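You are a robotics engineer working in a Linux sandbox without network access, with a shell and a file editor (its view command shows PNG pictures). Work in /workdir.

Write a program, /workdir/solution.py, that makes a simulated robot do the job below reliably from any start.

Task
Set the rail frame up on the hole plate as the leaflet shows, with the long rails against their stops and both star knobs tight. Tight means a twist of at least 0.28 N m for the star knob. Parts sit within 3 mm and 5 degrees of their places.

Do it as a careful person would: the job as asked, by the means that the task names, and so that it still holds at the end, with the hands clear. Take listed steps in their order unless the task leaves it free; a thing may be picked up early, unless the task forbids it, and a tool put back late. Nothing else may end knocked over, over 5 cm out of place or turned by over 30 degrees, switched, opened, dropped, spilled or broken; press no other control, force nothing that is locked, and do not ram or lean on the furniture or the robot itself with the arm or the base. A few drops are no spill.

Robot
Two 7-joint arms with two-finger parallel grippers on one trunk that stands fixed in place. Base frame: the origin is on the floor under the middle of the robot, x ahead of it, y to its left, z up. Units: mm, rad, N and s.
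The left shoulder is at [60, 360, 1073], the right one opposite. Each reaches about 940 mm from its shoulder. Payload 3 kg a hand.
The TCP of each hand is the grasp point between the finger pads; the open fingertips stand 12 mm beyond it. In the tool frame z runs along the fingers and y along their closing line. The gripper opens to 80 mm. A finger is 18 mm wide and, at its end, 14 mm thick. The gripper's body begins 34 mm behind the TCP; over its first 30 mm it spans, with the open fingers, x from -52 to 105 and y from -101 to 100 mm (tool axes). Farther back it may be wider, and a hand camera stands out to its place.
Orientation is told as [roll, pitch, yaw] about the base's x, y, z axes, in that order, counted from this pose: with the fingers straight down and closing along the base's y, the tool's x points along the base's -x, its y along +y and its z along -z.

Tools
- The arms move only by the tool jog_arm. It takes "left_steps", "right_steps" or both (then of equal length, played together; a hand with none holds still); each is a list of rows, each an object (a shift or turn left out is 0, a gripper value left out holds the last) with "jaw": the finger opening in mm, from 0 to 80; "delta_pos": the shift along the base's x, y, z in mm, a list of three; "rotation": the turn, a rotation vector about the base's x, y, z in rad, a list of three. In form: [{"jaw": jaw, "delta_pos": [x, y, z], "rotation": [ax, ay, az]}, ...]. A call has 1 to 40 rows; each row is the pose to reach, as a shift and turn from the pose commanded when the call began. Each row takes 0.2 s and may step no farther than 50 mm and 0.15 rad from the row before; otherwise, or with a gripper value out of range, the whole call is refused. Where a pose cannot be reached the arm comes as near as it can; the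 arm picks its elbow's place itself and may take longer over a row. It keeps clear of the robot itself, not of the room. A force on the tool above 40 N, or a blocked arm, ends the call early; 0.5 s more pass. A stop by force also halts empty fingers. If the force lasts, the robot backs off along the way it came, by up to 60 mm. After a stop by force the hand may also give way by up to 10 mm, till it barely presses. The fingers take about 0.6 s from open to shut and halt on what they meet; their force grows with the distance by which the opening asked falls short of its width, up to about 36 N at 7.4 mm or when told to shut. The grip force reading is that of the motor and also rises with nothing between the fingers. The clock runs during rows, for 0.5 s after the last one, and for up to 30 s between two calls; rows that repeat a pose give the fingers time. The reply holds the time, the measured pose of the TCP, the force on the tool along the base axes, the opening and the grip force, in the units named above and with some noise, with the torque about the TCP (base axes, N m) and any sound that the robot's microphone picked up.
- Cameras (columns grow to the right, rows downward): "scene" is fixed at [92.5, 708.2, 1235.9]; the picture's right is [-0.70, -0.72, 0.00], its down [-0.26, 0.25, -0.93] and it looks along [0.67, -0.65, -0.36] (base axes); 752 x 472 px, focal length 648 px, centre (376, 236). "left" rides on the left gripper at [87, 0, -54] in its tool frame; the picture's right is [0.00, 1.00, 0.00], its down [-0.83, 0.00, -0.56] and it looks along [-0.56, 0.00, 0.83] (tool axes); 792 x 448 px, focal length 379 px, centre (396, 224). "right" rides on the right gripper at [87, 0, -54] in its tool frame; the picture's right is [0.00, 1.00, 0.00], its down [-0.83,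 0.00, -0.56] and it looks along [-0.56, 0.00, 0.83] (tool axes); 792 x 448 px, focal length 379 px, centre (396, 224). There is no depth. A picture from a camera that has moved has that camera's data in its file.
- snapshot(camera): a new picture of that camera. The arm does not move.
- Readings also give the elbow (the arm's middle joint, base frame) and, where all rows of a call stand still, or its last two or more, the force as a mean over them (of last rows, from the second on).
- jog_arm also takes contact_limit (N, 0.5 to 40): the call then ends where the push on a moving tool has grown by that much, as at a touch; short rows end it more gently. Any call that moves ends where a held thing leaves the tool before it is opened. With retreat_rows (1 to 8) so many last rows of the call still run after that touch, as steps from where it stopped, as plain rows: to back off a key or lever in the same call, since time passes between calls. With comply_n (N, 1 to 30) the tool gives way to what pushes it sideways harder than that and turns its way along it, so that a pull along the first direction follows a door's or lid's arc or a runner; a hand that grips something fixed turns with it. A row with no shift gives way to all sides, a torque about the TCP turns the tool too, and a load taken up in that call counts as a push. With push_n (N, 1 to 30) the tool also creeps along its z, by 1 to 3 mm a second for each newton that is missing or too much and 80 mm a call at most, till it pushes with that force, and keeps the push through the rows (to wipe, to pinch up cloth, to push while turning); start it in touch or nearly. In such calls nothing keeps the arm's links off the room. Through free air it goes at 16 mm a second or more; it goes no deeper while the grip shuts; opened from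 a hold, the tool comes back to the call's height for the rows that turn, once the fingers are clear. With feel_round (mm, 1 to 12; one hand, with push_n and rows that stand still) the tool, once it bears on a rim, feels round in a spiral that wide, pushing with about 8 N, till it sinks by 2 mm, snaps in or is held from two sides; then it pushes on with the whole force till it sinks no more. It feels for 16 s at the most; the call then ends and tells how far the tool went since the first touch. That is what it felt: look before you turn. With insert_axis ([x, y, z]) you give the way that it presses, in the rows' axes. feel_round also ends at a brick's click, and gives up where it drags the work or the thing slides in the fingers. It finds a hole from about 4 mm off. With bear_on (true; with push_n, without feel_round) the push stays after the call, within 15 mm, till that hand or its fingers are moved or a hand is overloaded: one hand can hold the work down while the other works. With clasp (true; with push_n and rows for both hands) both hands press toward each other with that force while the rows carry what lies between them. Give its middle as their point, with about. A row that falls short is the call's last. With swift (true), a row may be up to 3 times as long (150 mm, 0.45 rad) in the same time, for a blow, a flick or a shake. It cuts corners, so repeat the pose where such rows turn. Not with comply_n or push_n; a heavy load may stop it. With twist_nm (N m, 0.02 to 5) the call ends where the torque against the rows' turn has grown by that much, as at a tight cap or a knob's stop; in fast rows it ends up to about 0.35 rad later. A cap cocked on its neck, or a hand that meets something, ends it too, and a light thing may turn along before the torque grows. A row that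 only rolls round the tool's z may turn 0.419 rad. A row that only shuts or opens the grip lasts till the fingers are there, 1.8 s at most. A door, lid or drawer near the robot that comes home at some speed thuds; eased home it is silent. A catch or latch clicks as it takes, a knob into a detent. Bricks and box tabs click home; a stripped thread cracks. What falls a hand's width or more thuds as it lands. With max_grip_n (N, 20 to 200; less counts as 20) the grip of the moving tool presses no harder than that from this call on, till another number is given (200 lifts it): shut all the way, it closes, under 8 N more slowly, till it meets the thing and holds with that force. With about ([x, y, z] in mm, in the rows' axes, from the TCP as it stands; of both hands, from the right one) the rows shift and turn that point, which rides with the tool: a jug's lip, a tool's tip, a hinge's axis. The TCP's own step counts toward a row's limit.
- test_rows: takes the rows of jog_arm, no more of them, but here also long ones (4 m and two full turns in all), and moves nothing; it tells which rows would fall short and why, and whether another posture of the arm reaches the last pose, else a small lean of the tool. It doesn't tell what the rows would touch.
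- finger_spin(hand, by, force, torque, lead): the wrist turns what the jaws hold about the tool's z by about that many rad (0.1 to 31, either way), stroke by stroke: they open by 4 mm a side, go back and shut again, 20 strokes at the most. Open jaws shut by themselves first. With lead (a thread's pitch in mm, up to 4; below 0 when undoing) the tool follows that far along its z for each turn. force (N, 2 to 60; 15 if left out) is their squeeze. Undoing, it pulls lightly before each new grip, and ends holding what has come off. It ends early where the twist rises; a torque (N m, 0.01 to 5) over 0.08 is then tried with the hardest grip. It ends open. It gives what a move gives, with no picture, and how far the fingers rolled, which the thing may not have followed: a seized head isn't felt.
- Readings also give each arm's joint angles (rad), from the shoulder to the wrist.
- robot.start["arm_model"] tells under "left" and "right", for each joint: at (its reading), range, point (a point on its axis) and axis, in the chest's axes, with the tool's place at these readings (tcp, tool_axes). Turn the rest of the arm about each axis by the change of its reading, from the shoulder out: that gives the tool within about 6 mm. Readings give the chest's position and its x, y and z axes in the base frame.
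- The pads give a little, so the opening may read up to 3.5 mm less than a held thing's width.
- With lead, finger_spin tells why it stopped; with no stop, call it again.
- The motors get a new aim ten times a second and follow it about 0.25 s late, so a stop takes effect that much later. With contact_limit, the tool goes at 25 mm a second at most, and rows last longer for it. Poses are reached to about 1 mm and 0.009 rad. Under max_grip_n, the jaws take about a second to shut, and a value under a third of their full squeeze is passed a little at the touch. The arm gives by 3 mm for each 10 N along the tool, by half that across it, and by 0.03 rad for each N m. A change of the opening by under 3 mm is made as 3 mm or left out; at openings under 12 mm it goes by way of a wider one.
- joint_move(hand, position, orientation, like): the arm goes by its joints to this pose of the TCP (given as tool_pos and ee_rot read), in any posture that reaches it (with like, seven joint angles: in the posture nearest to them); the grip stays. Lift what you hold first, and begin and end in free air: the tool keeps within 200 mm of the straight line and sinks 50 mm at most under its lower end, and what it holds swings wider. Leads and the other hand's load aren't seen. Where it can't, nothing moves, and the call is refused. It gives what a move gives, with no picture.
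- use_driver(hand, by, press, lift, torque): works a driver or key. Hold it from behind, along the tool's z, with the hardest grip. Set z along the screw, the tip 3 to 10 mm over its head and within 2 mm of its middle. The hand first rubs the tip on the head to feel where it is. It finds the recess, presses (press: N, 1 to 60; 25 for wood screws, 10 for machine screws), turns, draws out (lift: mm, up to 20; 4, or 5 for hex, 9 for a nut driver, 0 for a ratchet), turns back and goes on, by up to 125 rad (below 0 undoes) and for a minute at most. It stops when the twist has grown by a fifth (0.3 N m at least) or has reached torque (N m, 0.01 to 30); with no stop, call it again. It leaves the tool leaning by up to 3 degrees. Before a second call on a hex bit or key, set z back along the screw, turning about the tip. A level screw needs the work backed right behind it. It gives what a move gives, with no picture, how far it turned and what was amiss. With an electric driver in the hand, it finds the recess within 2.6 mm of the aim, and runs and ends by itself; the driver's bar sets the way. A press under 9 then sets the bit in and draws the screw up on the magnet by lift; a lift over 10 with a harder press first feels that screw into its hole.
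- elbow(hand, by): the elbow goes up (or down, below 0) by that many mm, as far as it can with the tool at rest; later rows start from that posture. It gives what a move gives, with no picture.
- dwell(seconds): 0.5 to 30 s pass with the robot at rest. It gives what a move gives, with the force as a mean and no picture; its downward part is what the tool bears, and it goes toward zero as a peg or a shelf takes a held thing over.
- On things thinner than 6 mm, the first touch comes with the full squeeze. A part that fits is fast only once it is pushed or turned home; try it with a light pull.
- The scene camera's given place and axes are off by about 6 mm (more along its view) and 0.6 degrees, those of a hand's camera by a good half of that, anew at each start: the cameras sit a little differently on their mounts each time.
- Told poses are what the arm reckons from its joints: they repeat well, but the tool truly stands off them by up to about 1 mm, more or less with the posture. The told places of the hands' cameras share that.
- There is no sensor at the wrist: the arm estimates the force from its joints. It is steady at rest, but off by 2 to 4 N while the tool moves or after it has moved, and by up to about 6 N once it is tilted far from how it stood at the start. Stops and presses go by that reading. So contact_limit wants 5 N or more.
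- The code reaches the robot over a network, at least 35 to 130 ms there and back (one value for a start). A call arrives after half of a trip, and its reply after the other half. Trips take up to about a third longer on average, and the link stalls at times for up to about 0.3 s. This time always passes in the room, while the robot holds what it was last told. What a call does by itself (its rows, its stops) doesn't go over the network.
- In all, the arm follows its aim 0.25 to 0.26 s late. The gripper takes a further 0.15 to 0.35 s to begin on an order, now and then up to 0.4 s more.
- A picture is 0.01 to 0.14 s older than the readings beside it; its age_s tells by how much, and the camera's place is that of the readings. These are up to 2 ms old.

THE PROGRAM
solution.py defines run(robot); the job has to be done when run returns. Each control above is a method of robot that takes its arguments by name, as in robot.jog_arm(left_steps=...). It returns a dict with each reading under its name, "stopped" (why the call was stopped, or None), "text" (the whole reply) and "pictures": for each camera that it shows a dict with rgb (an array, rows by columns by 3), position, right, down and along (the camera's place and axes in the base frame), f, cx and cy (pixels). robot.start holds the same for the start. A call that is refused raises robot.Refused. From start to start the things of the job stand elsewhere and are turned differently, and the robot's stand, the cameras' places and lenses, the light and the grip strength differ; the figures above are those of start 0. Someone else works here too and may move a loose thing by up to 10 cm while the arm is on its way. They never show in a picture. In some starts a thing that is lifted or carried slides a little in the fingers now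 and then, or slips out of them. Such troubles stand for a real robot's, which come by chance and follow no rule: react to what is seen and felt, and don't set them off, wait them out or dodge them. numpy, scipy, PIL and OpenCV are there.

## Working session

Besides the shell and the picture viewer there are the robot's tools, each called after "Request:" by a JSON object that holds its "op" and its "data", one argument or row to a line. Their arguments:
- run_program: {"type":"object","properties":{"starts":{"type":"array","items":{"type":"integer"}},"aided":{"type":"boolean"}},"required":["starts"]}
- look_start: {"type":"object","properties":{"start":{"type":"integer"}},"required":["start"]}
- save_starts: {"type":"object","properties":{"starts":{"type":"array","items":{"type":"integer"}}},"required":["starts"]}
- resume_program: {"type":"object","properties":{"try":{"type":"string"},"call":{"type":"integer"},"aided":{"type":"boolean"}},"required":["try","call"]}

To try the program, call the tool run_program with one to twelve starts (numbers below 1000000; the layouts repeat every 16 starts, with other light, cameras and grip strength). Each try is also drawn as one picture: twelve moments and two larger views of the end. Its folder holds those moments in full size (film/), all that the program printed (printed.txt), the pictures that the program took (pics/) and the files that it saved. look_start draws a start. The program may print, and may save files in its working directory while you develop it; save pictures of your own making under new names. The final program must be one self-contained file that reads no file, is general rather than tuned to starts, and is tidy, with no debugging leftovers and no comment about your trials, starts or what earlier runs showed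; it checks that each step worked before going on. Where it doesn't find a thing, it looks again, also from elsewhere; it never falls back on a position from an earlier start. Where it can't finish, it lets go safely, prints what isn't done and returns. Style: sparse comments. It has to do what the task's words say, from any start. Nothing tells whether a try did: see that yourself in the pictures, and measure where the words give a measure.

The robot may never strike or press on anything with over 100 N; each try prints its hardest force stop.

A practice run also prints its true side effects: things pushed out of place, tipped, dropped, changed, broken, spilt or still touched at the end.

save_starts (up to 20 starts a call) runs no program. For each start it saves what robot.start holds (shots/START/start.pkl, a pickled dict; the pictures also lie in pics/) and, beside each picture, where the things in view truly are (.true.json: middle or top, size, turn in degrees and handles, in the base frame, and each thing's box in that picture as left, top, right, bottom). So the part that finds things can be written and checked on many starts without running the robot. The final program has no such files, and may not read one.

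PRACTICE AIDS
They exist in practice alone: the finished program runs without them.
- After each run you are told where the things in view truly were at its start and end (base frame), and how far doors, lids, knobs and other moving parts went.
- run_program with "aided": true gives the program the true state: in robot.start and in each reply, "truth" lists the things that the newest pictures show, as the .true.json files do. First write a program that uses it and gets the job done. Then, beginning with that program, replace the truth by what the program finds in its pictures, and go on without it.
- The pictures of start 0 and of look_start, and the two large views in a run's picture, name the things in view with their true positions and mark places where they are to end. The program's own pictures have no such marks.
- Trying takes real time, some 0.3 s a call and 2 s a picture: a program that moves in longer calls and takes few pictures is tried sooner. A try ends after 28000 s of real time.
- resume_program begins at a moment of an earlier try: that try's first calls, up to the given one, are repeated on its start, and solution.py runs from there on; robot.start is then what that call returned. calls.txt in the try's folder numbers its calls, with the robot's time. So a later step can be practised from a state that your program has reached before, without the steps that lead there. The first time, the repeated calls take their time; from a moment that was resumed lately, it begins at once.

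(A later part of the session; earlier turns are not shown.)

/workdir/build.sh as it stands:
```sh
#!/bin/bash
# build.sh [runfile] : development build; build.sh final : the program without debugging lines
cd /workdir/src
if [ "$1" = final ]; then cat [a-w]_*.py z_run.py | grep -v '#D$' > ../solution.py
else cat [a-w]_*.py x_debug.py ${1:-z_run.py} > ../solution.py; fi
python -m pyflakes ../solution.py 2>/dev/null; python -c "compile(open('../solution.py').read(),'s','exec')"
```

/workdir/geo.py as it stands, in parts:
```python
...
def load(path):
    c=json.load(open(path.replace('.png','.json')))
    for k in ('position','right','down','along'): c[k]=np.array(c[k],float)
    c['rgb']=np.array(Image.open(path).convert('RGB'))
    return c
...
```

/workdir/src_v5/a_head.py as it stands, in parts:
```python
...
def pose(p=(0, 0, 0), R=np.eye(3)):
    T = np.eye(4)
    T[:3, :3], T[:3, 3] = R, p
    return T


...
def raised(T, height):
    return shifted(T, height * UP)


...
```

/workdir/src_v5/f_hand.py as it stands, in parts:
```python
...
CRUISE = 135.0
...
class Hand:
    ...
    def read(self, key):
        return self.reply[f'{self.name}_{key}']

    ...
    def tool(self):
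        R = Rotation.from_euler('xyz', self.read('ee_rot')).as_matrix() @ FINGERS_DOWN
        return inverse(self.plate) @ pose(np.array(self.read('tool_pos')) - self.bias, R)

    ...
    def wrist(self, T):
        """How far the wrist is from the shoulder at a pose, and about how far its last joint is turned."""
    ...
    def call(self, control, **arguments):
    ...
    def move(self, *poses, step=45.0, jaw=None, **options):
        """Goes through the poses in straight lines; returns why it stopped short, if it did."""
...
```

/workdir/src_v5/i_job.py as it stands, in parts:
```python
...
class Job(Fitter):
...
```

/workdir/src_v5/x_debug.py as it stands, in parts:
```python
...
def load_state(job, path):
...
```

```bash
cd /workdir && cat src/g_plan.py src/h_cell.py src/z_run.py src/x_debug.py src/y_t.py; cat t_off.py; cat ev.sh
```

```text
# ---------------------------------------------------------------- grips

class Grip:
    """A way to hold a part: `tool` is the tool's pose in the part's frame."""

    def __init__(self, width, height, tilt, along=0.0, roll=0.0, yaw=0.0, back=0.0, cost=0.0):
        self.width, self.cost, self.jaw, self.square = width, cost, width + 11, not roll
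        self.tool = drawn_back(pose([along, 0, height], turn(x=roll) @ aim(yaw, tilt)), back)


def graded(**choices):
    """Every mix of the choices, each given best first, at a cost that grows with its rank."""
    choices = {key: np.atleast_1d(values) for key, values in choices.items()}
    ranks = itertools.product(*(range(len(values)) for values in choices.values()))
    return [Grip(cost=0.4 * sum(rank), **{key: choices[key][i] for key, i in zip(choices, rank)}) for rank in ranks]


GRIPS = {
    PIN: graded(width=25, height=[48, 52], tilt=[0.42, 0.3, 0.58]),
    POST: graded(width=22, height=58, tilt=[0.42, 0.3, 0.58]),
    WASHER: graded(width=30, height=[9, 12, 15], tilt=[0.3, 0.15, 0.45, 0]),
    KNOB: graded(width=41.5, height=[29, 33], tilt=[0.0, 0.2, 0.4], yaw=np.pi / 2),
    BAR: graded(width=25, height=[14, 17], tilt=[0.3, 0.4, 0.15]),
    SHORT_RAIL: graded(width=40, height=[28, 32], tilt=[0.36, 0.25, 0.48], along=[-12, -22, -32, 12, 25],
                       roll=[0, 0.1, -0.1, 0.2, -0.2]),
    LONG_RAIL: graded(width=40, height=[28, 31], tilt=[0.2, 0.46, 0.56], along=[0, 10, -10, 20, -20]),
}

FROM_FOOT = [sign * tilt for tilt in (1.57, 1.85, 2.1, 2.35, 2.6, 2.9) for sign in (-1, 1)]
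FROM_HEAD = [sign * tilt for tilt in (1.3, 1.05, 0.8, 0.55, 0.25) for sign in (-1, 1)]
ON_SIDE = [QUARTER, -QUARTER]


def across(shape, tilts, *sections):
    """Grips across a turned part, at sections given as (width, height), in which the fingers touch no more of it."""
    grips = [grip for width, height in sections for grip in graded(width=width, height=height, tilt=tilts, back=[3, 7])]
    return [grip for grip in grips if clearance(grip.tool, grip.width + 1, shape.cloud, -np.inf) > 0]


def by_ends(shape):
    return graded(width=shape.height, height=shape.height / 2, tilt=0, roll=ON_SIDE, back=[4, 7])


# A fallen part is taken so that its usual grip stays free for the other hand.
FALLEN_GRIPS = {
    PIN: across(PIN, FROM_FOOT, (15.7, 8), (25, 26)),
    POST: across(POST, FROM_FOOT, (15.7, 8), (26, 24)),
    KNOB: across(KNOB, FROM_FOOT[2:], (22, 6), (22, 3)),
    WASHER: [],
    BAR: graded(width=12, height=6, tilt=[0.4, 0.2], along=-60, roll=ON_SIDE, back=5),
    SHORT_RAIL: graded(width=30, height=15, tilt=[0.45, 0.3], along=-38, roll=ON_SIDE, back=10),
    LONG_RAIL: graded(width=30, height=15, tilt=[0.4, 0.2], along=-70, roll=ON_SIDE, back=8),
}

# Further grips, good enough to move a part from an awkward spot to a better one.
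MAKESHIFT_GRIPS = {
    PIN: across(PIN, FROM_FOOT + FROM_HEAD, (25, 36), (25, 52)) + by_ends(PIN),
    POST: across(POST, FROM_FOOT + FROM_HEAD, (16, 41), (22, 58)) + across(POST, FROM_HEAD, (26, 24)) + by_ends(POST),
    KNOB: across(KNOB, FROM_FOOT + FROM_HEAD, (41.5, 28), (22, 6)) + by_ends(KNOB),
    WASHER: graded(width=30, height=[13, 16.5], tilt=[0.3, 0.45, 0.6, 0, -0.2], roll=[0, 0.12, -0.12]),
    BAR: graded(width=25, height=[15, 18], tilt=[0.3, 0.5, 0.65, 0], along=[-25, -45, -65, 30, 60]),
    SHORT_RAIL: graded(width=40, height=[30, 34], tilt=[0.6, 0.75, 0], along=[-25, -36, 0, 30], roll=[0, 0.15, -0.15])
    + graded(width=30, height=15, tilt=[0.3, 0.55, 0], along=[0, -28], roll=ON_SIDE, back=12),
    LONG_RAIL: graded(width=40, height=31, tilt=[0.3, 0], along=[0, 35, -35], roll=[0, 0.15, -0.15])
    + graded(width=30, height=15, tilt=[0.3, 0], along=[0, 30, -30], roll=ON_SIDE, back=12),
}


# The gap in mm that a hand keeps from other things. Its model is generous, so at a pinch it may feel its way closer.
MARGIN, TIGHT = 0.5, -3.0


def spins(shape, grip):
    """The turns about its own axis that leave a part feeling the same to the fingers."""
    step = np.pi if isinstance(shape, Block) else shape.period / 2 if grip.width > 40 and shape.period else 0.16
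    return np.arange(0, 2 * np.pi - 0.01, step)


def pose_cost(hand, tool, jaw, cloud, margin):
    if tool[2, 2] > -0.5 or not hand.reaches(tool, 713.5 - margin):
        return np.inf
    gap = min(clearance(tool, jaw, cloud), clearance(raised(tool, 22), jaw, cloud) + 1)
    stretch, roll = hand.wrist(tool)
    awkward = 0.25 * abs(roll - 2.8) + 5 * max(0, roll - 3.55) + 0.05 * max(0, stretch - 695) + 2 * abs(tool[2, 1])
    return np.inf if gap < margin else awkward + 0.3 * max(0, 4.5 - gap) ** 2


def best_tool(hand, where, shape, grip, cloud, margin=MARGIN):
    """The cheapest of the like poses in which a hand can hold a part, with its cost."""
    options = (spun(where, angle) @ grip.tool for angle in spins(shape, grip))
    return min(((pose_cost(hand, T, grip.jaw, cloud, margin), T) for T in options), key=lambda option: option[0])


def meeting(giver, taker, cloud):
    """How one hand can pass its part to the other: (giver's tool, taker's tool, taker's grip), or None."""
    shape, held = giver.part.shape, inverse(giver.grip)
    body = hand_cloud(held, giver.width + 11)
    best, least = None, np.inf
    for grip in (grip for grip in GRIPS[shape] if grip.square):
        for angle in spins(shape, grip)[::1 if shape.period else 2]:
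            tool = spun(np.eye(4), angle) @ grip.tool
            gap = min(clearance(drawn_back(tool, way), grip.jaw, body, floor=-np.inf) for way in (0, 20))
            cost = grip.cost + 0.3 * max(0, 6 - gap) ** 2 - 3 * held[:3, 2] @ tool[:3, 2]
            if gap < 1 or cost > least:
                continue
            down, aside = unit(held[:3, 2] + tool[:3, 2]), giver.side * unit(tool[:3, 2] - held[:3, 2])
            for yaw, z in itertools.product((0, 0.35, -0.35, 0.7, -0.7), (95, 125, 175)):
                T = pose([-70, 0, z], turn(z=yaw) @ turn(y=-0.2) @ np.array([np.cross(down, aside), aside, -down]))
                tools = {giver: T @ held, taker: T @ tool}
                twist = sum((hand.wrist(P)[1] - 0.85) ** 2 for hand, P in tools.items())
                total = cost + abs(yaw) + z / 50 + 0.3 * twist
                if total < least and all(hand.reaches(P) and clearance(P, 60, cloud) > 15 for hand, P in tools.items()):
                    best, least = (*tools.values(), grip), total
    return best


# ---------------------------------------------------------------- knowing where things are

KIT = {LONG_RAIL: 2, SHORT_RAIL: 2, BAR: 2, WASHER: 2, PIN: 6, POST: 1, KNOB: 2, RACK: 1}
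STORED_AT = {PIN: TABLE + 6, POST: TABLE + 6, BAR: TABLE + 10, WASHER: TABLE + 10}
STUDS = [pose([0, 75, 0]), pose([0, -75, 0])]
YELLOW_EDGE = box_points([-128, -200, TABLE], [-122, 200, 0], 10)


def stored(shape):
    return pose(STORED_AT.get(shape, TABLE) * UP)


class Bench:
    """The two hands, and what they have seen and felt of the things on the table."""

    def __init__(self, robot):
        self.robot = robot  #D
        self.hands = self.left, self.right = Hand(robot, 'left'), Hand(robot, 'right')
        self.parts = [Part(shape) for shape, count in KIT.items() for _ in range(count)]
        self.leaflet = Part(LEAFLET)
        self.fixtures = [self.leaflet, Part(PLATE, pose(TABLE * UP))] + [Part(STUD, T) for T in STUDS]
        self.felt = np.zeros((0, 3))

    def other(self, hand):
        return self.left if hand is self.right else self.right

    def hands_by(self, y):
        return (self.left, self.right) if y > 0 else (self.right, self.left)

    def known(self, but=None):
        return [part for part in self.fixtures + self.parts if part.pose is not None and part is not but]

    def obstacles(self, part):
        clouds = [apply(other.pose, other.shape.cloud) for other in self.known(but=part)]
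        return np.vstack(clouds + [self.felt])

    def cloud(self, T, part):
        """Points on everything near a pose, with a part reckoned to be at that pose."""
        points = self.obstacles(part)
        near = np.linalg.norm(points[:, :2] - T[:2, 3], axis=1) < max(170, part.shape.length / 2 + 50)
        return np.vstack([points[near], apply(T, part.shape.cloud)])

    def covers(self, T, part):
        """The things that may hide a part at T from above."""
        return [other for other in self.known(but=part) if other.shape not in (PLATE, RACK, LEAFLET)
                and apart(other.pose, T) < (other.shape.length + part.shape.length) / 2 + 25
                and other.pose[2, 3] + other.shape.height > T[2, 3] + 3]

    def overlaps(self, shape, T, score=0.0):
        """Whether a part at T would be inside the table or a thing; a clear sight overrules other loose kinds."""
        firm = (other for other in self.known() if score < 0.78 or other.shape is shape
                or other.place is not None or other in self.fixtures)
        return any(map(Part(shape, T).clashes, firm)) or apply(T, shape.cloud)[:, 2].min() < TABLE - 5

    def supported(self, shape, T):
        """Whether a part at T would rest on the table, its low tray or a known thing."""
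        points = apply(T, shape.cloud)
        return points[:, 2].min() < TABLE + 16 or any(
            other.shape.depth(apply(inverse(other.pose), points)).max() > -5 for other in self.known())

    def room(self, part, T):
        """The gap that a part would leave at T to the other things that reach its height."""
        around, own = np.split(self.cloud(T, part), [-len(part.shape.cloud)])
        level = own[:, 2].min() + (21 if part.shape in PEGS and lean(T) < 0.3 else 1)
        axes = unit(T[:2, np.argsort(np.abs(T[2, :3]))[:2]].T).T
        around, own = around[around[:, 2] > level, :2] @ axes, own[:, :2] @ axes
        return np.maximum(own.min(0) - around, around - own.max(0)).max(1).min(initial=50)

    def find_plate(self):
        left, right = self.left, self.right
        left.move(pose([470, 470, 1030], aim(np.pi, 0)))
        for x, y, z in ((560, -110, 1060), (600, -20, 1100), (520, -200, 1080), (620, 60, 1060)):
            right.move(pose([x, y, z], aim(np.pi, 0)))
            plate = find_plate(right.look())
            if plate is not None:
                left.plate, right.plate = plate, plate
                return
        raise Trouble('the hole plate was not found')

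    def calibrate(self, hand):
        side, pictures = hand.side, []
        views = ((-90, 190, np.pi, 0), (-60, 135, np.pi - 0.7, -0.15), (-60, 150, 1.6, 0),
                 (-20, 160, 0.6, 0.15), (0, 160, -0.2, 0.45), (10, 110, -0.2, 0.35))
        for y in (110, 70):
            for x, z, yaw, tilt in views:
                hand.move(pose([x, side * y, z], aim(side * yaw, tilt)))
                pictures.append(hand.look())
            mount, plate, miss = calibrate(pictures, np.eye(4))
            if miss < 0.5:
                hand.mount, hand.plate = mount, hand.plate @ plate
                note('CAL', hand.name, mount.round(5).tolist(), hand.plate[:3, 3].round(2).tolist(), round(heading(hand.plate), 5), round(miss, 2))  #D
                return
        raise Trouble(f'the {hand.name} camera could not be calibrated on the plate')

    def overview(self, x, y, height=190, tilt=0.5, hand=None):
        """A picture from above a point of the table, by the nearer hand unless one is given."""
        hand = hand or self.hands_by(y)[0]
        self.other(hand).park()
        hand.travel(pose([np.clip(x - 30, -230, 90), y, height], aim(0, tilt)), jaw=80)
        return hand.look()

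    def spot(self, pictures, but=None):
        """Gives the parts whose places are not known yet those that the pictures show, the surest first."""
        def missing(shape):
            return [part for part in self.parts if part.shape is shape and part.pose is None and part.lost is None]

        finds = [(shape, *find) for shape in KIT if shape is not but and missing(shape) for picture in pictures
                 for find in sightings(picture, shape, [stored(shape)], resting())]
        for shape, T, score in sorted(finds, key=lambda find: (find[0] is RACK) - find[2]):
            if shape is RACK and sum(part.shape in PEGS and apart(part.pose, T) < 85 for part in self.known()) < 5:
                continue
            if missing(shape) and score > 0.45 and convincing(shape, score) and not self.overlaps(shape, T):
                missing(shape)[0].pose = T
                note('spot', shape.name, T[:3, 3], round(score, 2))  #D

    def survey(self):
        self.find_plate()
        pictures = []
        for hand in (self.right, self.left):
            self.other(hand).park()
            self.calibrate(hand)
            for y in (-30, 60, -120):
                if self.leaflet.pose is None:
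                    self.leaflet.pose = find_leaflet(self.overview(40, y, tilt=0.8, hand=hand))
                    note('leaflet', self.leaflet.pose is not None and self.leaflet.pose[:3, 3])  #D
            pictures += [self.overview(x, y * hand.side) for x, y in ((60, 350), (-80, 350), (-170, 190))]
        self.spot(pictures)
        for x, y in ((-150, 470), (0, 470), (0, 230), (-170, 0), (0, -230), (0, -470), (-150, -470)):
            if any(part.pose is None for part in self.parts):
                self.spot([self.overview(x, y)])

    def refind(self, picture, part):
        """Measures a part anew; false if the picture does not show it where it was."""
        T, score = locate([picture], part.shape, part.pose, resting(), self.covers(part.pose, part))
        found = convincing(part.shape, score) and (score > 0.55 or coloured_right(picture, part.shape, T))
        note('refind', part.shape.name, T[:3, 3], T[:3, 3] - part.pose[:3, 3], round(score, 2), found)  #D
        if score < 0.55: overlay(picture, part.shape, T, 'refind')  #D
        if found:
            part.pose = T
        return found

    def coloured_like(self, shape):
        """Points on the known things whose colour could be taken for that of a part's core."""
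        kinds = (LEAFLET, PIN) if shape is PIN else (LEAFLET, POST, KNOB, BAR)
        return [apply(part.pose, part.shape.cloud) for part in self.known() if part.shape in kinds] + [YELLOW_EDGE]

    def matches(self, picture, shape, rests, spread, least):
        for T, score in sightings(picture, shape, rests, spread):
            middle = apply(T, shape.height / 2 * UP)
            sight = middle + np.linspace(-0.5, 0.5, 80)[:, None] * (picture.eye - middle)
            twin = any(part.shape is shape and shape.depth(apply(inverse(part.pose), sight)).max() > 0
                       for part in self.known())
            if score > least and not twin and not self.overlaps(shape, raised(T, 4), score):
                yield T

    def suspects(self, picture, shape, near):
        """Where a picture may show a part: as it is stored, then by its colour, then on any level."""
        yield from self.matches(picture, shape, [stored(shape)], resting(), 0.55)
        if shape.core:
            cores = picture.on_level(colour_patches(picture, shape, self.coloured_like(shape)), 0.0)
            yield from sorted((pose(core - shape.core * UP) for core in cores), key=lambda T: apart(T, near))
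        rests = [np.eye(4), shape.on_side()] if isinstance(shape, Block) else [np.eye(4)]
        stray = [raised(rest, level) for rest in rests for level in (TABLE + 2, 0, 30)]
        yield from self.matches(picture, shape, [stored(shape), *stray], resting(20.0, 5.0, 0.1), 0.33)

    def examine(self, picture, part, guess):
        """A suspect's pose and merit, with pictures from two more sides; less where it was sought in vain before."""
        shape, (x, y, _) = part.shape, apply(guess, part.shape.height / 2 * UP)
        hand, covers = self.hands_by(y)[0], self.covers(guess, part)
        pictures = [picture] + [self.overview(x, y + aside, CRUISE, hand=hand) for aside in (-60, 60)]
        finds = [triangulate(pictures, shape, guess, covers)]
        if shape.core:
            finds.append(tumbled(pictures, shape, guess, self.coloured_like(shape), covers))
        elif shape is WASHER:
            finds.append(on_edge(pictures, shape, guess))
        elif finds[0][1] < 0.6:
            finds.append(triangulate(pictures, shape, rolled_over(shape, finds[0][0]), covers))
        T, score = max(finds, key=lambda found: found[1])
        note('examine', shape.name, guess[:3, 3], '->', T[:3, 3], 'axis', T[:3, 2], [round(f[1], 2) for f in finds], [bool(coloured_right(p, shape, T)) for p in pictures], self.overlaps(shape, T, score), self.supported(shape, T))  #D
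        [overlay(p, shape, T, 'examine') for p in pictures]  #D
        coloured = sum(coloured_right(picture, shape, T) for picture in pictures) > 1
        possible = self.supported(shape, T) and not self.overlaps(shape, T, score)
        doubt = 0.08 * sum(apart(T, before) < 10 for before in part.finds)
        return T, (score - doubt) * (convincing(shape, score) and coloured and possible)

    def review(self, picture, but):
        """Brings the places of the other loose things up to date."""
        for other in self.parts:
            if other.pose is not None and other.place is None and in_view(picture, other.shape, other.pose) > 0.95:
                if not self.refind(picture, other):
                    other.pose = None
        self.spot([picture], but)

    def search(self, part, near):
        """Looks for a part, first round the place where it was, then all over the table.

        A weak match is taken only after more and more views have shown nothing better.
        """
        part.lose(near)
        places = itertools.product((70, -50, -170), (-470, -310, -150, 0, 150, 310, 470))
        places = [near[:2, 3], *sorted(places, key=lambda xy: np.linalg.norm(xy - near[:2, 3]))]
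        tried, best, merit = [], None, 0.0
        for count, (x, y) in enumerate(places):
            wanted = (0.42 if part.shape in PEGS else 0.55 if isinstance(part.shape, Turned) else 0.65) - 0.015 * count
            picture = self.overview(x, y)
            self.review(picture, part.shape)
            fresh = (T for T in self.suspects(picture, part.shape, near) if T[0, 3] > -270
                     and sum(apart(T, before) < 12 for before in tried) < 2)
            for guess in itertools.islice(fresh, 3):
                tried.append(guess)
                best, merit = max((best, merit), self.examine(picture, part, guess), key=lambda found: found[1])
                if merit > wanted:
                    break
            if merit > wanted:
                for other in filter(Part(part.shape, best).clashes, self.known()):
                    other.pose = None
                part.pose, part.lost = best, None
                part.finds.append(best)
                return self.spot([picture])
        raise Trouble(f'the {part.shape.name} was not found')




def run(robot):
    job = Job(robot)
    steps = job.steps()
    try:
        while steps:
            note('STEP', steps[0][0], round(max(job.right.reply['clock'], job.left.reply['clock'])))  #D
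            job.persist(*steps[0][1:])
            save_state(job, '%02d' % (len(job.steps()) - len(steps)))  #D
            steps.pop(0)
        print('The rail frame is set up, and both star knobs are tight.')
    except (Trouble, robot.Refused) as trouble:
        print(f'Stopped: {trouble}. Not done: {", ".join(step[0] for step in steps)}.')
    job.stand_down()
import os, pickle, time
np.set_printoptions(precision=2, suppress=True, linewidth=200)
LOG = open('log.txt', 'w')
COUNT = [0]


def note(*things):
    print(*things, file=LOG, flush=True)


def log_call(hand, control, arguments):
    r = hand.reply
    rows = arguments.get(hand.name + '_steps', [])
    opts = {k: v for k, v in arguments.items() if not k.endswith('_steps') and k != 'hand'}
    note('  %.1f' % r['clock'], hand.name[0], control[:3], len(rows), opts or '', hand.tool[:3, 3], 'F', hand.read('wrist_force'),
         'jaw', hand.read('opening'), hand.read('grip_force'), r['stopped'] or '', r.get('sound') or '')
    if control != 'jog_arm' or r['stopped'] or 'feel_round' in opts or any(w in r['text'] for w in ('short', 'thud', 'click', 'heard')):
        note('     TEXT', ' | '.join(l for l in r['text'].split('\n') if not l.startswith(('left_', 'right_', 'chest', 'clock', 'truth')))[:600])


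def log_truth(reply):
    for t in reply.get('truth') or []:
        if isinstance(t, dict) and 'centre' in t:
            note('   TRUTH', t['name'], np.array(t['centre']) - [780, -20, 768], t.get('yaw'), t.get('size'))


def overlay(picture, shape, T, tag):
    im = cv2.resize((255 * (picture.raw['rgb'] / 255) ** 0.7).astype(np.uint8), None, fx=1.5, fy=1.5, interpolation=cv2.INTER_CUBIC)
    for u in (picture.project(seen_edges(picture, shape, T)[0]) + 0.5) * 1.5 - 0.5:
        cv2.circle(im, (int(round(u[0] * 16)), int(round(u[1] * 16))), 10, (255, 0, 255), -1, cv2.LINE_AA, 4)
    COUNT[0] += 1
    name = 'o%03d_%s_%s' % (COUNT[0], tag, shape.name.split()[0])
    cv2.imwrite(name + '.jpg', im[..., ::-1])
    pickle.dump(dict(raw=picture.raw, jaw=picture.jaw, camera=picture.camera, tool=picture.tool, T=T, shape=shape.name), open(name + '.pkl', 'wb'))
    note('    ', name)


def save_state(job, name):
    state = dict(hands={h.name: (h.plate, h.mount, h.bias) for h in (job.left, job.right)}, leaflet=job.leaflet.pose,
                 parts=[(p.pose, p.place) for p in job.parts])
    pickle.dump(state, open('state_%s.pkl' % name, 'wb'))
    note('STATE', name, job.robot.dwell(seconds=0.5)['clock'])


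def load_state(job, path):
    state = pickle.load(open(path, 'rb'))
    for h in (job.left, job.right):
        h.plate, h.mount, h.bias = state['hands'][h.name]
    L = state['leaflet']
    if L is not None and L.shape != (4, 4):
        a, b = L[0], L[-28]
        L = pose((a + b) / 2 + [0, 6, 0], turn(z=np.arctan2(*(a - b)[1::-1])) @ turn(x=1.066)) @ pose([0, 160, -60])
    job.leaflet.pose = L
    for p, (T, place) in zip(job.parts, state['parts']):
        p.pose, p.place = T, (T if place is True else None if place is False else place)




DROP = [None]
_carry = Fitter.carry
def carry(self, hand, T):
    if DROP[0] is None:
        return _carry(self, hand, T)
    share, DROP[0] = DROP[0], None
    def move(*poses, **options):
        del hand.move
        hand.move(*poses[:max(1, int(share * len(poses)))])
        part, hand.part = hand.part, None
        note('DROP', part.shape.name, hand.tool[:3, 3])
        hand.set_jaw(hand.width + 8)
        hand.robot.dwell(seconds=2)
        part.lose(hand.tool)
        for t in hand.robot.snapshot(camera='scene').get('truth') or []:
            if t['name'].split()[-1] == part.shape.name.split()[-1] and (t['tilt'] or t['name'][:4] not in 'stop'):
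                note('   TRUTH', t['name'], np.array(t['centre']) - [780, -20, 768], t['yaw'], 'tilt', t['tilt'])
        raise Setback('DROP ' + part.shape.name)
    hand.move = move
    return _carry(self, hand, T)
Fitter.carry = carry


def run(robot):
    job = Job(robot)
    rng = np.random.default_rng(int(robot.start['pictures']['scene']['rgb'].sum()))
    steps = job.steps()
    pins = rng.choice([1, 2, 3, 4, 5, 6], 1)
    chosen = ['stop pin %d' % n for n in pins] + ['earth post', rng.choice(['left', 'right']) + ' short rail', rng.choice(['left', 'right']) + ' washer', rng.choice(['left', 'right']) + ' clamp bar', rng.choice(['left', 'right']) + ' star knob']
    if rng.random() < 0.3: chosen.append(rng.choice(['far', 'near']) + ' long rail')
    for name, *step in steps:
        share = (rng.random() * (0.3 if rng.random() < 0.4 else 0.9)) if name in chosen else None
        DROP[0] = share
        note('STEP', name, round(max(job.right.reply['clock'], job.left.reply['clock'])))
        try:
            job.persist(*step)
        except Trouble as e:
            print(name, 'FAILED', e)
            note('FAILED', e)
            job.parts = [p for p in job.parts if p.lost is None]
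            job.stand_down()
        except Exception as e:
            import traceback
            print(name, 'EXC', repr(e)); note('EXC', traceback.format_exc())
        save_state(job, '%02d' % [s[0] for s in steps].index(name))
    job.stand_down()
from t_case import *
class Rb: start={}
exec(open('src/x_debug.py').read().split('def load_state')[1].join(['def load_state','']))
def jobat(run,n):
    job=Job(Rb);load_state(job,'runs/%s/state_%02d.pkl'%(run,n));return job
def why(job,hand,spot):
    grip,above=Grip(hand.width,0,0),raised(spot,3);grip.tool=inverse(hand.grip);shape=hand.part.shape
    cloud=job.cloud(above,hand.part);out=[]
    for a in spins(shape,grip)[:2]:
        T=spun(above,a)@grip.tool
        out.append((round(T[2,2],2),np.round(hand.wrist(T),2).tolist(),round(float(clearance(T,grip.jaw,cloud)),1),round(float(clearance(T,grip.jaw,cloud[:0])),1)))
    return out
#!/bin/bash
# ev.sh run from to [width]
sed -n "/^STEP $2/,/^STEP $3/p" runs/$1/log.txt | grep -v '^     o\|^STATE\|^plate offset' | sed "s/TEXT .* joints allow a turn about the tool's z of: \[[^]]*\]//; s/stopped in row \([0-9]*\) ([a-z]* hand): the force on the tool changed.*/TOUCH\1/; s/{'contact_limit': \([0-9.]*\)}/c\1/; s/  */ /g" | grep -v '^ | TOUCH' | cut -c1-${4:-150}
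```

```bash
cd /workdir && ./build.sh final && python lint.py; ./ev.sh 024_start247 'left short' 'right short' 170 | awk 'NR>=1' | head -130
```

```text
arg unused flanks eye
STEP left short rail 453
 455.1 r jog 3 [ 0.11 -175.46 134.42] F [0.2, 3.3, 2.7] jaw 33.3 0.2 
 457.4 r jog 9 [ -73.85 -263.02 41.72] F [0.1, 0.8, 1.8] jaw 51.5 0.1 
refind short rail [ -62.86 -265.25 -28.45] [-0.5 -0.48 -0.08] 0.79 True
 459.3 r jog 4 c14 [ -75.14 -264.44 20.13] F [-0.6, 1.8, -0.2] jaw 51.5 0.1 
 461.1 r jog 6 c9.0 [ -74.44 -264.24 -0.77] F [0.9, 1.3, 0.7] jaw 51.5 0.1 
 463.0 r jog 2 [ -74.44 -264.24 -0.67] F [0.9, 1.2, 0.9] jaw 39.6 28.4 
 464.6 r jog 5 [ -74.74 -263.74 25.93] F [1.8, 2.8, -2.2] jaw 39.6 29.1 
 465.7 r jog 23 [ -72.73 -251.34 78.33] F [0.7, 0.1, -1.3] jaw 19.8 0.1 stopped in row 4 (right hand): the held thing left the tool; the commanded pose is now the measure
 | stopped in row 4 (right hand): the held thing left the tool; the commanded pose is now the measured one
SETBACK the short rail slipped out of the fingers
 466.9 r jog 3 [ -73.33 -251.34 135.13] F [0.5, 3.2, 2.0] jaw 0.0 22.9 
 468.5 r jog 5 [-102.93 -251.62 189.33] F [1.0, 0.1, 0.0] jaw 79.9 0.1 
refind washer [ -36.16 -340.41 -18.13] [ 0.13 0.18 -0.05] 0.66 True
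refind washer [ -40.27 -395.33 -18.03] [ 0.09 -0.38 -0.01] 0.61 True
 471.4 r jog 3 [-116.72 -289.58 134.92] F [1.6, 3.3, 0.5] jaw 79.9 0.1 
 473.1 r jog 5 [-117.34 -168.74 134.99] F [0.8, 1.7, -0.8] jaw 79.9 0.1 
examine short rail [ -86.83 -214.64 -6.86] -> [ -86.89 -215.05 -7.22] axis [-0.03 -1. 0.01] [np.float64(0.65)] [True, True, True] False True
nudge short rail [ -0.59 -19.99 -0. ] [ 0.01 0.34 -0.94]
 482.6 r jog 40 [ -85.8 -208.64 134.95] F [-0.2, 2.9, 1.2] jaw 0.0 23.2 
 484.0 r jog 4 [ -86.4 -208.64 66.15] F [-0.1, 2.0, -0.1] jaw 0.0 22.2 
refind short rail [ -87.21 -215.69 -7.49] [-0.31 -0.64 -0.27] 0.59 True
 486.3 r jog 5 c14 [ -86.99 -208.96 34.12] F [0.4, 2.5, 1.0] jaw 0.0 23.1 
 488.2 r jog 7 c6 [ -86.89 -208.36 23.42] F [-1.0, 1.9, 0.9] jaw 0.0 22.6 
 490.2 r jog 7 c12 [ -87.5 -228.96 23.82] F [-1.5, 2.8, -1.5] jaw 0.0 23.4 
 491.9 r jog 5 [ -87.6 -228.86 53.62] F [-1.2, 3.3, -1.3] jaw 0.0 23.1 
 493.0 r jog 3 [ -87.7 -228.36 134.92] F [0.0, 4.0, 2.1] jaw 0.0 22.8 
 501.6 r jog 40 [-116.4 -235.65 188.72] F [-0.6, 2.6, 0.3] jaw 79.5 0.1 
 502.6 r jog 2 [-116.7 -235.35 190.02] F [1.1, 2.1, -1.6] jaw 79.5 0.0 
refind washer [ -36.22 -340.31 -18.15] [-0.06 0.11 -0.02] 0.67 True
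refind washer [ -40.27 -394.95 -18.03] [-0. 0.38 -0. ] 0.46 True
 505.4 r jog 3 [-116.69 -279.78 134.92] F [-0.2, 1.4, -2.2] jaw 79.5 0.1 
 507.2 r jog 5 [-115.69 -158.8 135.04] F [0.2, 1.8, -0.4] jaw 79.5 0.1 
examine short rail [ -85.71 -204.5 -5.48] -> [ -86.73 -201.32 -0.87] axis [-0.03 -0.98 -0.21] [np.float64(0.48), np.float64(0.24)] [False, True, False] False True
 510.6 r jog 7 [-117.7 -340.31 135.26] F [-0.3, 2.3, 0.2] jaw 79.5 0.0 
 512.4 r jog 5 [-116.72 -219.88 134.89] F [-0.8, 1.3, 0.0] jaw 79.5 0.1 
examine short rail [ -87.05 -294.97 -5.93] -> [ -88.34 -296.58 -1.43] axis [ 0.02 0.98 -0.2 ] [np.float64(0.62)] [True, False, True] False True
 514.2 r jog 3 [-110.7 -280.02 134.77] F [-1.6, 1.1, -0.2] jaw 79.5 0.0 
 515.9 r jog 5 [-110.41 -159.35 135.12] F [0.9, -0.8, -0.2] jaw 79.5 0.1 
examine short rail [ -80.27 -204.66 19.97] -> [ -82.77 -204.58 13.65] axis [-0.03 -0.98 -0.21] [np.float64(0.33), np.float64(0.19)] [False, True, False] False True
 518.8 r jog 6 [ -80.22 -310.69 190. ] F [0.5, 1.5, -1.2] jaw 79.5 0.0 
refind short rail [ 56.11 -246.56 -28.09] [0.3 0.15 0.01] 0.91 True
refind washer [ -36.26 -340.86 -18.14] [-0.04 -0.55 0.02] 0.86 True
refind washer [ -40.06 -395.37 -18.01] [ 0.22 -0.42 0.02] 0.7 True
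 521.8 r jog 3 [-118.26 -308.62 135.1 ] F [0.6, 1.2, 1.5] jaw 79.5 0.1 
 523.5 r jog 5 [-118.71 -188.37 135.27] F [-0.5, 1.2, -0.1] jaw 79.5 0.1 
examine short rail [ -88.66 -263.86 -9.58] -> [ -87.98 -264.44 -7.94] axis [0.03 1. 0.02] [np.float64(0.57), np.float64(0.31)] [True, True, False] False True
 526.3 r jog 5 [-118.28 -308.67 134.61] F [0.1, 2.2, -0.4] jaw 79.5 0.1 
 528.0 r jog 5 [-118.5 -188.08 135.24] F [0.8, 1.3, -0.7] jaw 79.5 0.2 
examine short rail [ -88.08 -233.18 -9.69] -> [ -87.27 -233.54 -8.29] axis [-0.02 -1. 0.02] [np.float64(0.63)] [True, True, True] False True
 530.2 r jog 5 [-116.55 -316.16 135.04] F [-0.7, 2.4, 0.9] jaw 79.5 0.0 
 531.9 r jog 5 [-117.14 -195.77 134.45] F [-0.6, 1.1, 0.9] jaw 79.5 0.1 
examine short rail [ -87.25 -270.88 20.28] -> [ -90.85 -270.12 20.04] axis [0.02 0.93 0.36] [np.float64(0.29), np.float64(0.22)] [True, True, True] False False
 534.1 r jog 3 [ -79.93 -150.01 190.9 ] F [-1.2, 1.1, -1.1] jaw 79.5 0.0 
refind short rail [ 56. -246.64 -28.25] [-0.11 -0.08 -0.16] 0.84 True
refind washer [ -36.03 -340.76 -18.11] [0.23 0.1 0.02] 0.59 True
refind washer [ -39.96 -395.56 -18.01] [ 0.09 -0.19 0.01] 0.46 True
 537.6 r jog 6 [-118.07 -307.58 134.86] F [-1.2, 3.3, 1.0] jaw 79.5 0.0 
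 539.3 r jog 5 [-118.02 -187.58 134.25] F [1.0, 1.4, -0.3] jaw 79.5 0.0 
examine short rail [ -87.41 -232.61 -7.37] -> [ -87.43 -229.82 -0.93] axis [-0.02 -0.98 -0.21] [np.float64(0.69)] [True, True, True] False True
 542.0 r jog 7 [-130.21 -245.43 46.46] F [-1.2, -0.3, -1.1] jaw 40.6 0.1 
refind short rail [ -87.66 -229.56 -0.94] [-0.22 0.26 -0.01] 0.64 True
 543.9 r jog 4 c14 [-130.07 -244.85 25.15] F [0.0, 0.8, -1.8] jaw 40.6 0.1 
 545.7 r jog 6 c9.0 [-130.57 -244.75 4.95] F [1.5, 2.1, 2.7] jaw 40.6 0.1 
 547.1 r jog 2 [-130.37 -245.25 8.45] F [-0.7, 1.8, 7.6] jaw 30.0 29.4 
 548.7 r jog 5 [-130.67 -244.95 31.75] F [-0.8, 2.4, -1.8] jaw 30.0 29.6 
grip short rail [-0.96 -0.52 -3.17] [ 0.25 -3.73 -7.97] 0.78 0.95
meeting [-34.63 -11.4 126.02] [-0.14 0.76 -0.64] [-82.81 20.29 113.77] [ 0.38 -0.67 -0.64] (np.float64(649.0030338362749), np.float64(-0.0431198467524202)) (np.float64(54
 557.7 r jog 39 [-34.68 -11.54 125.75] F [-1.3, 1.8, 1.6] jaw 30.0 29.3 
 566.3 l jog 40 [-172.43 192.9 210.66] F [1.8, 1.4, -3.4] jaw 51.2 0.1 
 569.5 l jog 13 [-132.3 106.41 196.76] F [1.7, 1.3, -1.6] jaw 51.2 0.0 
 571.2 l jog 6 [-94.98 39.83 132.46] F [0.5, 0.7, -0.2] jaw 51.2 0.3 
 573.5 l jog 7 c9.0 [-82.57 20.08 114.17] F [-0.1, 2.2, -3.1] jaw 51.2 0.1 
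 575.4 l jog 2 [-82.87 19.98 114.07] F [-1.1, -1.3, -3.2] jaw 39.9 28.8 
 576.7 r jog 2 [-34.38 -11.14 125.65] F [1.1, 2.7, 0.4] jaw 40.9 0.1 
 578.3 r jog 5 [-30.9 -34.34 145.65] F [-0.3, 1.7, 0.1] jaw 40.9 0.1 
 579.9 r jog 5 [ -16.24 -109.55 209.45] F [0.9, 1.9, 0.2] jaw 40.9 0.0 
 586.1 r jog 28 [-309.97 -489.87 259.25] F [0.4, 2.8, 1.6] jaw 40.9 0.0 
 588.1 l jog 14 [-59.07 38.09 99.17] F [3.0, 1.2, -1.8] jaw 39.6 29.1 
 
 589.1 l jog 9 [-60.87 39.49 123.87] F [1.6, 0.6, -4.1] jaw 39.6 29.1 
 
 590.0 l jog 9 [-62.27 39.19 133.57] F [0.6, 0.2, -5.1] jaw 39.6 28.6 
 
 592.2 l jog 8 [-229.67 39.53 260.17] F [3.3, 1.6, -2.9] jaw 39.6 29.2 
 593.7 l jog 11 [-160.08 51.26 218.77] F [2.9, 1.3, -4.4] jaw 39.6 28.8 
 
 594.5 l jog 9 [-154.58 52.86 214.77] F [2.3, 2.1, -5.5] jaw 39.6 28.9 
 
SETBACK the left hand did not get where it was sent
 596.3 l jog 40 [-149.58 49.66 186.07] F [1.8, -0.7, -3.6] jaw 39.6 29.0 
 
 597.3 l jog 40 [-149.68 50.16 185.07] F [2.2, 0.7, -2.6] jaw 39.6 29.2 
 
 598.1 l jog 40 [-149.48 50.36 184.87] F [2.7, 2.0, -2.1] jaw 39.6 28.8 
 
 599.5 l jog 6 [-191.18 51.05 224.57] F [2.6, -0.3, -3.7] jaw 39.6 28.5 
 
 600.4 l jog 40 [-190.88 51.05 223.67] F [1.6, -0.2, -3.8] jaw 39.6 29.2 
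 
 601.2 l jog 40 [-190.78 51.25 223.37] F [1.7, 0.1, -3.9] jaw 39.6 29.5 
 
SETBACK the left hand did not get where it was sent
 602.4 l jog 40 [-190.68 51.15 223.37] F [0.7, 0.9, -3.4] jaw 39.6 28.5 
 
 603.2 l jog 40 [-190.68 50.95 223.07] F [1.6, 0.7, -4.4] jaw 39.6 29.3 
 
 604.0 l jog 40 [-190.98 50.95 222.47] F [1.8, 0.0, -5.6] jaw 39.6 29.2 
 
 605.0 l jog 4 [-204.58 52.14 236.17] F [1.3, -1.1, -5.3] jaw 39.6 29.0 
 
 606.0 l jog 40 [-204.58 52.14 235.97] F [3.1, -0.3, -4.2] jaw 39.6 29.3 
 
 606.8 l jog 40 [-204.38 52.04 235.67] F [3.9, 1.1, -4.8] jaw 39.6 29.3 
 
SETBACK the left hand did not get where it was sent
 608.0 l jog 40 [-204.28 52.34 235.37] F [2.7, 1.6, -2.7] jaw 39.6 28.8 
 
 608.8 l jog 40 [-204.58 51.54 234.97] F [2.3, 1.2, -2.2] jaw 39.6 29.0 
 
 609.6 l jog 40 [-204.18 52.24 234.57] F [2.1, 1.3, -2.4] jaw 39.6 29.4 
 
 610.6 l jog 3 [-213.48 52.64 243.27] F [1.0, 0.5, -4.5] jaw 39.6 29.0 
 
 611.7 l jog 40 [-214.08 53.04 244.87] F [3.7, 0.5, -3.6] jaw 39.6 28.6 
 
 612.8 l jog 40 [-213.98 53.34 244.47] F [2.8, -1.4, -5.5] jaw 39.6 29.1 
 
SETBACK the left hand did not get where it was sent
 614.2 l jog 40 [-213.88 54.44 244.67] F [2.2, 1.0, -2.7] jaw 39.6 28.9 
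```

```bash
cd /workdir && grep -n -A22 ' 586.1 r jog' runs/024_start247/log.txt | cut -c1-700; grep -n '^meeting' runs/024_start247/log.txt; sed -n 1,3p runs/024_start247/calls.txt; grep -n ' 58[0-9]\.\| 59[0-9]\.' runs/024_start247/calls.txt | cut -c1-200 | head -20; ls runs/024_start247 | head -20
```

```text
464:  586.1 r jog 28  [-309.97 -489.87  259.25] F [0.4, 2.8, 1.6] jaw 40.9 0.0  
465-  588.1 l jog 14  [-59.07  38.09  99.17] F [3.0, 1.2, -1.8] jaw 39.6 29.1  
466-     TEXT left hand out of reach, approached as far as the arm can: row 6 (row 6: joint 6 at its end (1 is at the shoulder); short by 14.0 mm and 0.087 rad) | left joints allow a turn about the tool's z of: [3.491, -2.269]
467-  589.1 l jog 9  [-60.87  39.49 123.87] F [1.6, 0.6, -4.1] jaw 39.6 29.1  
468-     TEXT left hand out of reach, approached as far as the arm can: row 1 (row 1: joint 5, 6 at its end (1 is at the shoulder); short by 13.0 mm and 0.0 rad) | left joints allow a turn about the tool's z of: [3.491, -2.269]
469-  590.0 l jog 9  [-62.27  39.19 133.57] F [0.6, 0.2, -5.1] jaw 39.6 28.6  
470-     TEXT left hand out of reach, approached as far as the arm can: row 2 (row 2: joint 5, 6 at its end (1 is at the shoulder); short by 7.0 mm and 0.052 rad) | left joints allow a turn about the tool's z of: [3.491, -2.094]
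471-  592.2 l jog 8  [-229.67   39.53  260.17] F [3.3, 1.6, -2.9] jaw 39.6 29.2  
472-  593.7 l jog 11  [-160.08   51.26  218.77] F [2.9, 1.3, -4.4] jaw 39.6 28.8  
473-     TEXT left hand out of reach, approached as far as the arm can: row 4 (row 4: joint 5, 6 at its end (1 is at the shoulder); short by 29.0 mm and 0.07 rad) | left joints allow a turn about the tool's z of: [3.84, -1.92]
474-  594.5 l jog 9  [-154.58   52.86  214.77] F [2.3, 2.1, -5.5] jaw 39.6 28.9  
475-     TEXT left hand out of reach, approached as far as the arm can: row 1 (row 1: joint 5, 6 at its end (1 is at the shoulder); short by 8.0 mm and 0.017 rad) | left joints allow a turn about the tool's z of: [3.84, -1.92]
476-SETBACK the left hand did not get where it was sent
477-  596.3 l jog 40  [-149.58   49.66  186.07] F [1.8, -0.7, -3.6] jaw 39.6 29.0  
478-     TEXT left hand out of reach, approached as far as the arm can: row 6 (row 6: joint 5, 6 at its end (1 is at the shoulder); short by 8.0 mm and 0.052 rad) | left joints allow a turn about the tool's z of: [4.189, -1.396]
479-  597.3 l jog 40  [-149.68   50.16  185.07] F [2.2, 0.7, -2.6] jaw 39.6 29.2  
480-     TEXT left hand out of reach, approached as far as the arm can: row 2 (row 2: joint 5, 6 at its end (1 is at the shoulder); short by 4.0 mm and 0.157 rad) | left joints allow a turn about the tool's z of: [4.189, -1.396]
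481-  598.1 l jog 40  [-149.48   50.36  184.87] F [2.7, 2.0, -2.1] jaw 39.6 28.8  
482-     TEXT left hand out of reach, approached as far as the arm can: row 1 (row 1: joint 5, 6 at its end (1 is at the shoulder); short by 1.0 mm and 0.052 rad) | left joints allow a turn about the tool's z of: [4.189, -1.396]
483-  599.5 l jog 6  [-191.18   51.05  224.57] F [2.6, -0.3, -3.7] jaw 39.6 28.5  
484-     TEXT left hand out of reach, approached as far as the arm can: row 4 (row 4: joint 5, 6 at its end (1 is at the shoulder); short by 35.0 mm and 0.017 rad) | left joints allow a turn about the tool's z of: [4.363, -1.396]
485-  600.4 l jog 40  [-190.88   51.05  223.67] F [1.6, -0.2, -3.8] jaw 39.6 29.2  
486-     TEXT left hand out of reach, approached as far as the arm can: row 1 (row 1: joint 5, 6 at its end (1 is at the shoulder); short by 2.0 mm and 0.052 rad) | left joints allow a turn about the tool's z of: [4.363, -1.396]
453:meeting [-34.63 -11.4  126.02] [-0.14  0.76 -0.64] [-82.81  20.29 113.77] [ 0.38 -0.67 -0.64] (np.float64(649.0030338362749), np.float64(-0.0431198467524202)) (np.float64(540.2624153024141), np.float64(3.23711916688915))
662:meeting [-114.37    4.36  108.21] [ 0.38 -0.67 -0.64] [-64.41 -22.97 114.21] [-0.14  0.76 -0.64] (np.float64(520.7600194290802), np.float64(3.105327040777549)) (np.float64(618.5394661415245), np.float64(-0.13205980790012817))
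920:meeting [-143.12    8.91   99.1 ] [ 0.38  0.63 -0.68] [-72.18  21.03 113.36] [-0.12 -0.73 -0.68] (np.float64(487.8131314732166), np.float64(2.946347849467998)) (np.float64(618.9326275330233), np.float64(0.015639252392056213))
1 2.0 s jog_arm
2 3.3 s jog_arm
3 3.4 s snapshot
317:317 586.1 s jog_arm
318:318 588.1 s jog_arm
319:319 589.1 s jog_arm
320:320 590.0 s jog_arm
321:321 592.2 s jog_arm
322:322 593.7 s jog_arm
323:323 594.5 s jog_arm
324:324 596.3 s jog_arm
325:325 597.3 s jog_arm
326:326 598.1 s jog_arm
327:327 599.5 s jog_arm
calls.txt
film
film.png
log.txt
o001_refind_stop.jpg
o001_refind_stop.pkl
o002_refind_stop.jpg
o002_refind_stop.pkl
o003_examine_stop.jpg
o003_examine_stop.pkl
o004_examine_stop.jpg
o004_examine_stop.pkl
o005_examine_stop.jpg
o005_examine_stop.pkl
o006_refind_stop.jpg
o006_refind_stop.pkl
o007_examine_stop.jpg
o007_examine_stop.pkl
o008_examine_stop.jpg
o008_examine_stop.pkl
```

```bash
cd /workdir && python - <<'E'
import pickle,glob,numpy as np
f=sorted(glob.glob('shots/*/start.pkl'))[0]
s=pickle.load(open(f,'rb'))
m=s['arm_model']
for side in ('left',):
    print(m[side] if isinstance(m[side],dict) else m[side])
E
```

```text
{'at': [-0.011, -0.15882, 0.01047, 2.30523, 0.00192, 0.99536, -0.00262], 'range': [[-2.86234, 2.86234], [-1.72788, 1.72788], [-2.86234, 2.86234], [0.10472, 3.03687], [-2.86234, 2.86234], [-0.57596, 3.12414], [-3.64774, 2.07694]], 'point': [[60.0, 360.0, 0.0], [60.0, 360.0, 0.0], [10.0, 359.5, 312.0], [91.5, 359.5, 325.1], [458.5, 359.9, 185.2], [458.5, 359.9, 185.2], [546.5, 360.1, 78.2]], 'axis': [[0.0, 0.0, -1.0], [-0.0109, 0.9999, 0.0], [0.1582, 0.0017, -0.9874], [-0.0006, 1.0, 0.0017], [-0.8388, -0.0014, 0.5444], [-0.0017, 1.0, 0.0], [0.0003, 0.0, 1.0]], 'slides': [False, False, False, False, False, False, False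], 'tcp': [546.5, 360.1, -21.8], 'tool_axes': [[-1.0, 0.0008, 0.0003], [0.0008, 1.0, 0.0], [-0.0003, 0.0, -1.0]]}
```

```bash
cd /workdir && cat > src/y_k.py <<'E'


def run(robot):
    job = Job(robot)
    load_state(job, '/workdir/runs/024_start247/state_07.pkl')
    hand = job.left
    print('joints', hand.read('joint angles'), hand.read('elbow'), hand.tool[:3, 3], hand.tool[:3, 2], hand.wrist(hand.tool))
    like = [-0.01, -0.159, 0.01, 2.306, 0.002, 0.995, -0.002]
    here = hand.tool
    print(hand.move(raised(here, max(0, CRUISE - here[2, 3])), pose([-230, here[1, 3], 260], here[:3, :3])))
    print('joints', hand.read('joint angles'), hand.read('elbow'), hand.tool[:3, 3], hand.tool[:3, 2], hand.wrist(hand.tool))
    for position, orientation in (([546.6, 359.9, 1051.0], [0, 0, 0]), (hand.read('tool_pos'), [0, 0, 0]), (hand.read('tool_pos'), hand.read('ee_rot'))):
        try:
            hand.call('joint_move', hand='left', position=position, orientation=orientation, like=like)
            print('ok', position, orientation, hand.reply['text'][:300])
            print('joints', hand.read('joint angles'), hand.read('elbow'), hand.tool[:3, 3], hand.tool[:3, 2], hand.wrist(hand.tool))
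            break
        except robot.Refused as e:
            print('refused', position, orientation, e)
E
./build.sh y_k.py; ls runs | tail -5
```

```text
024_start247
024_start248
024_start249
024_start250
024_start251
```

Request:
{"op": "resume_program", "data": {
  "try": "024_start247",
  "call": 317,
  "aided": true
}}

```text
start 247: the program ran to its end; ended at 591 s after 4 calls; force stops 0; side effects: fx short0 is still touched; picture: runs/025_start247/film.png
truly, at the start (base frame, mm): stop pin middle [672.0, 284.0, 775.0], turned -77.0 degrees; stop pin middle [683.0, 236.0, 775.0], turned -77.0 degrees; stop pin middle [721.0, 296.0, 775.0], turned -77.0 degrees; stop pin middle [732.0, 247.0, 775.0], turned -77.0 degrees; stop pin middle [769.0, 307.0, 775.0], turned -77.0 degrees; stop pin middle [781.0, 258.0, 775.0], turned -77.0 degrees; earth post middle [829.0, 270.0, 778.0], turned -77.0 degrees; long frame rail middle [584.0, 215.0, 755.0], turned -92.0 degrees; short frame rail middle [717.0, -285.0, 755.0], turned -6.0 degrees; clamp bar middle [878.0, -371.0, 756.0], turned -4.0 degrees; thrust washer middle [744.0, -361.0, 754.0], turned -94.0 degrees; long frame rail middle [579.0, -175.0, 755.0], turned -91.0 degrees; short frame rail middle [836.0, -267.0, 755.0], turned 25.0 degrees; clamp bar middle [874.0, -425.0, 756.0], turned -4.0 degrees; thrust washer middle [740.0, -416.0, 754.0], turned -94.0 degrees; star knob middle [704.0, 403.0, 757.0], turned -92.0 degrees
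truly, at the end (base frame, mm): stop pin middle [793.0, 218.0, 752.0], turned -107.0 degrees; stop pin middle [680.0, -145.0, 777.0], turned -97.0 degrees; stop pin middle [680.0, 104.0, 777.0], turned -88.0 degrees; stop pin middle [830.0, 155.0, 777.0], turned -86.0 degrees; stop pin middle [730.0, 155.0, 777.0], turned -79.0 degrees; stop pin middle [880.0, -146.0, 777.0], turned -114.0 degrees; earth post middle [780.0, -196.0, 780.0], turned -119.0 degrees; long frame rail middle [584.0, 215.0, 755.0], turned -92.0 degrees; short frame rail middle [561.0, -10.0, 1020.0], turned 168.0 degrees; clamp bar middle [878.0, -371.0, 756.0], turned -4.0 degrees; thrust washer middle [744.0, -361.0, 754.0], turned -94.0 degrees; long frame rail middle [579.0, -175.0, 755.0], turned -91.0 degrees; short frame rail middle [836.0, -267.0, 755.0], turned 25.0 degrees; clamp bar middle [874.0, -425.0, 756.0], turned -4.0 degrees; thrust washer middle [740.0, -416.0, 754.0], turned -94.0 degrees; star knob middle [704.0, 403.0, 757.0], turned -92.0 degrees
joints [-0.024, 1.031, 0.49, 1.248, -2.48, -0.426, -0.59] [369.0, 329.0, 1172.9] [-82.67  20.43 113.76] [ 0.38 -0.67 -0.64] (np.float64(540.6842458922769), np.float64(3.232724313957146))
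None
joints [-0.422, 0.459, 0.897, 1.955, -2.332, -0.291, -0.586] [256.1, 377.2, 1333.9] [-230.47   20.88  260.46] [ 0.38 -0.67 -0.64] (np.float64(401.714944258222), np.float64(2.9140234088412273))
refused [546.6, 359.9, 1051.0] [0, 0, 0] it found no way there; nothing moved
refused [549.7, 1.2, 1027.8] [0, 0, 0] it found no way there; nothing moved
ok [549.7, 1.2, 1027.8] [0.752, 0.504, -3.103] clock: 591.0
left_tool_pos: [549.5, 1.4, 1028.1]
left_ee_rot: [0.758, 0.505, -3.096]
left_wrist_force: [2.3, 1.0, -3.5]
left_moment: [-0.27, 0.09, -0.17]
left_opening: 39.6
left_grip_force: 29.2
left_joint angles: [-0.901, 1.079, 1.473, 2.246, -1.677, 0.363, -1.691]
left_elbow: [300.1, 530.0, 1215.0
joints [-0.901, 1.079, 1.473, 2.246, -1.677, 0.363, -1.691] [300.1, 530.0, 1215.0] [-230.67   21.08  260.76] [ 0.38 -0.67 -0.64] (np.float64(400.88166276588527), np.float64(2.911625161388548))
```

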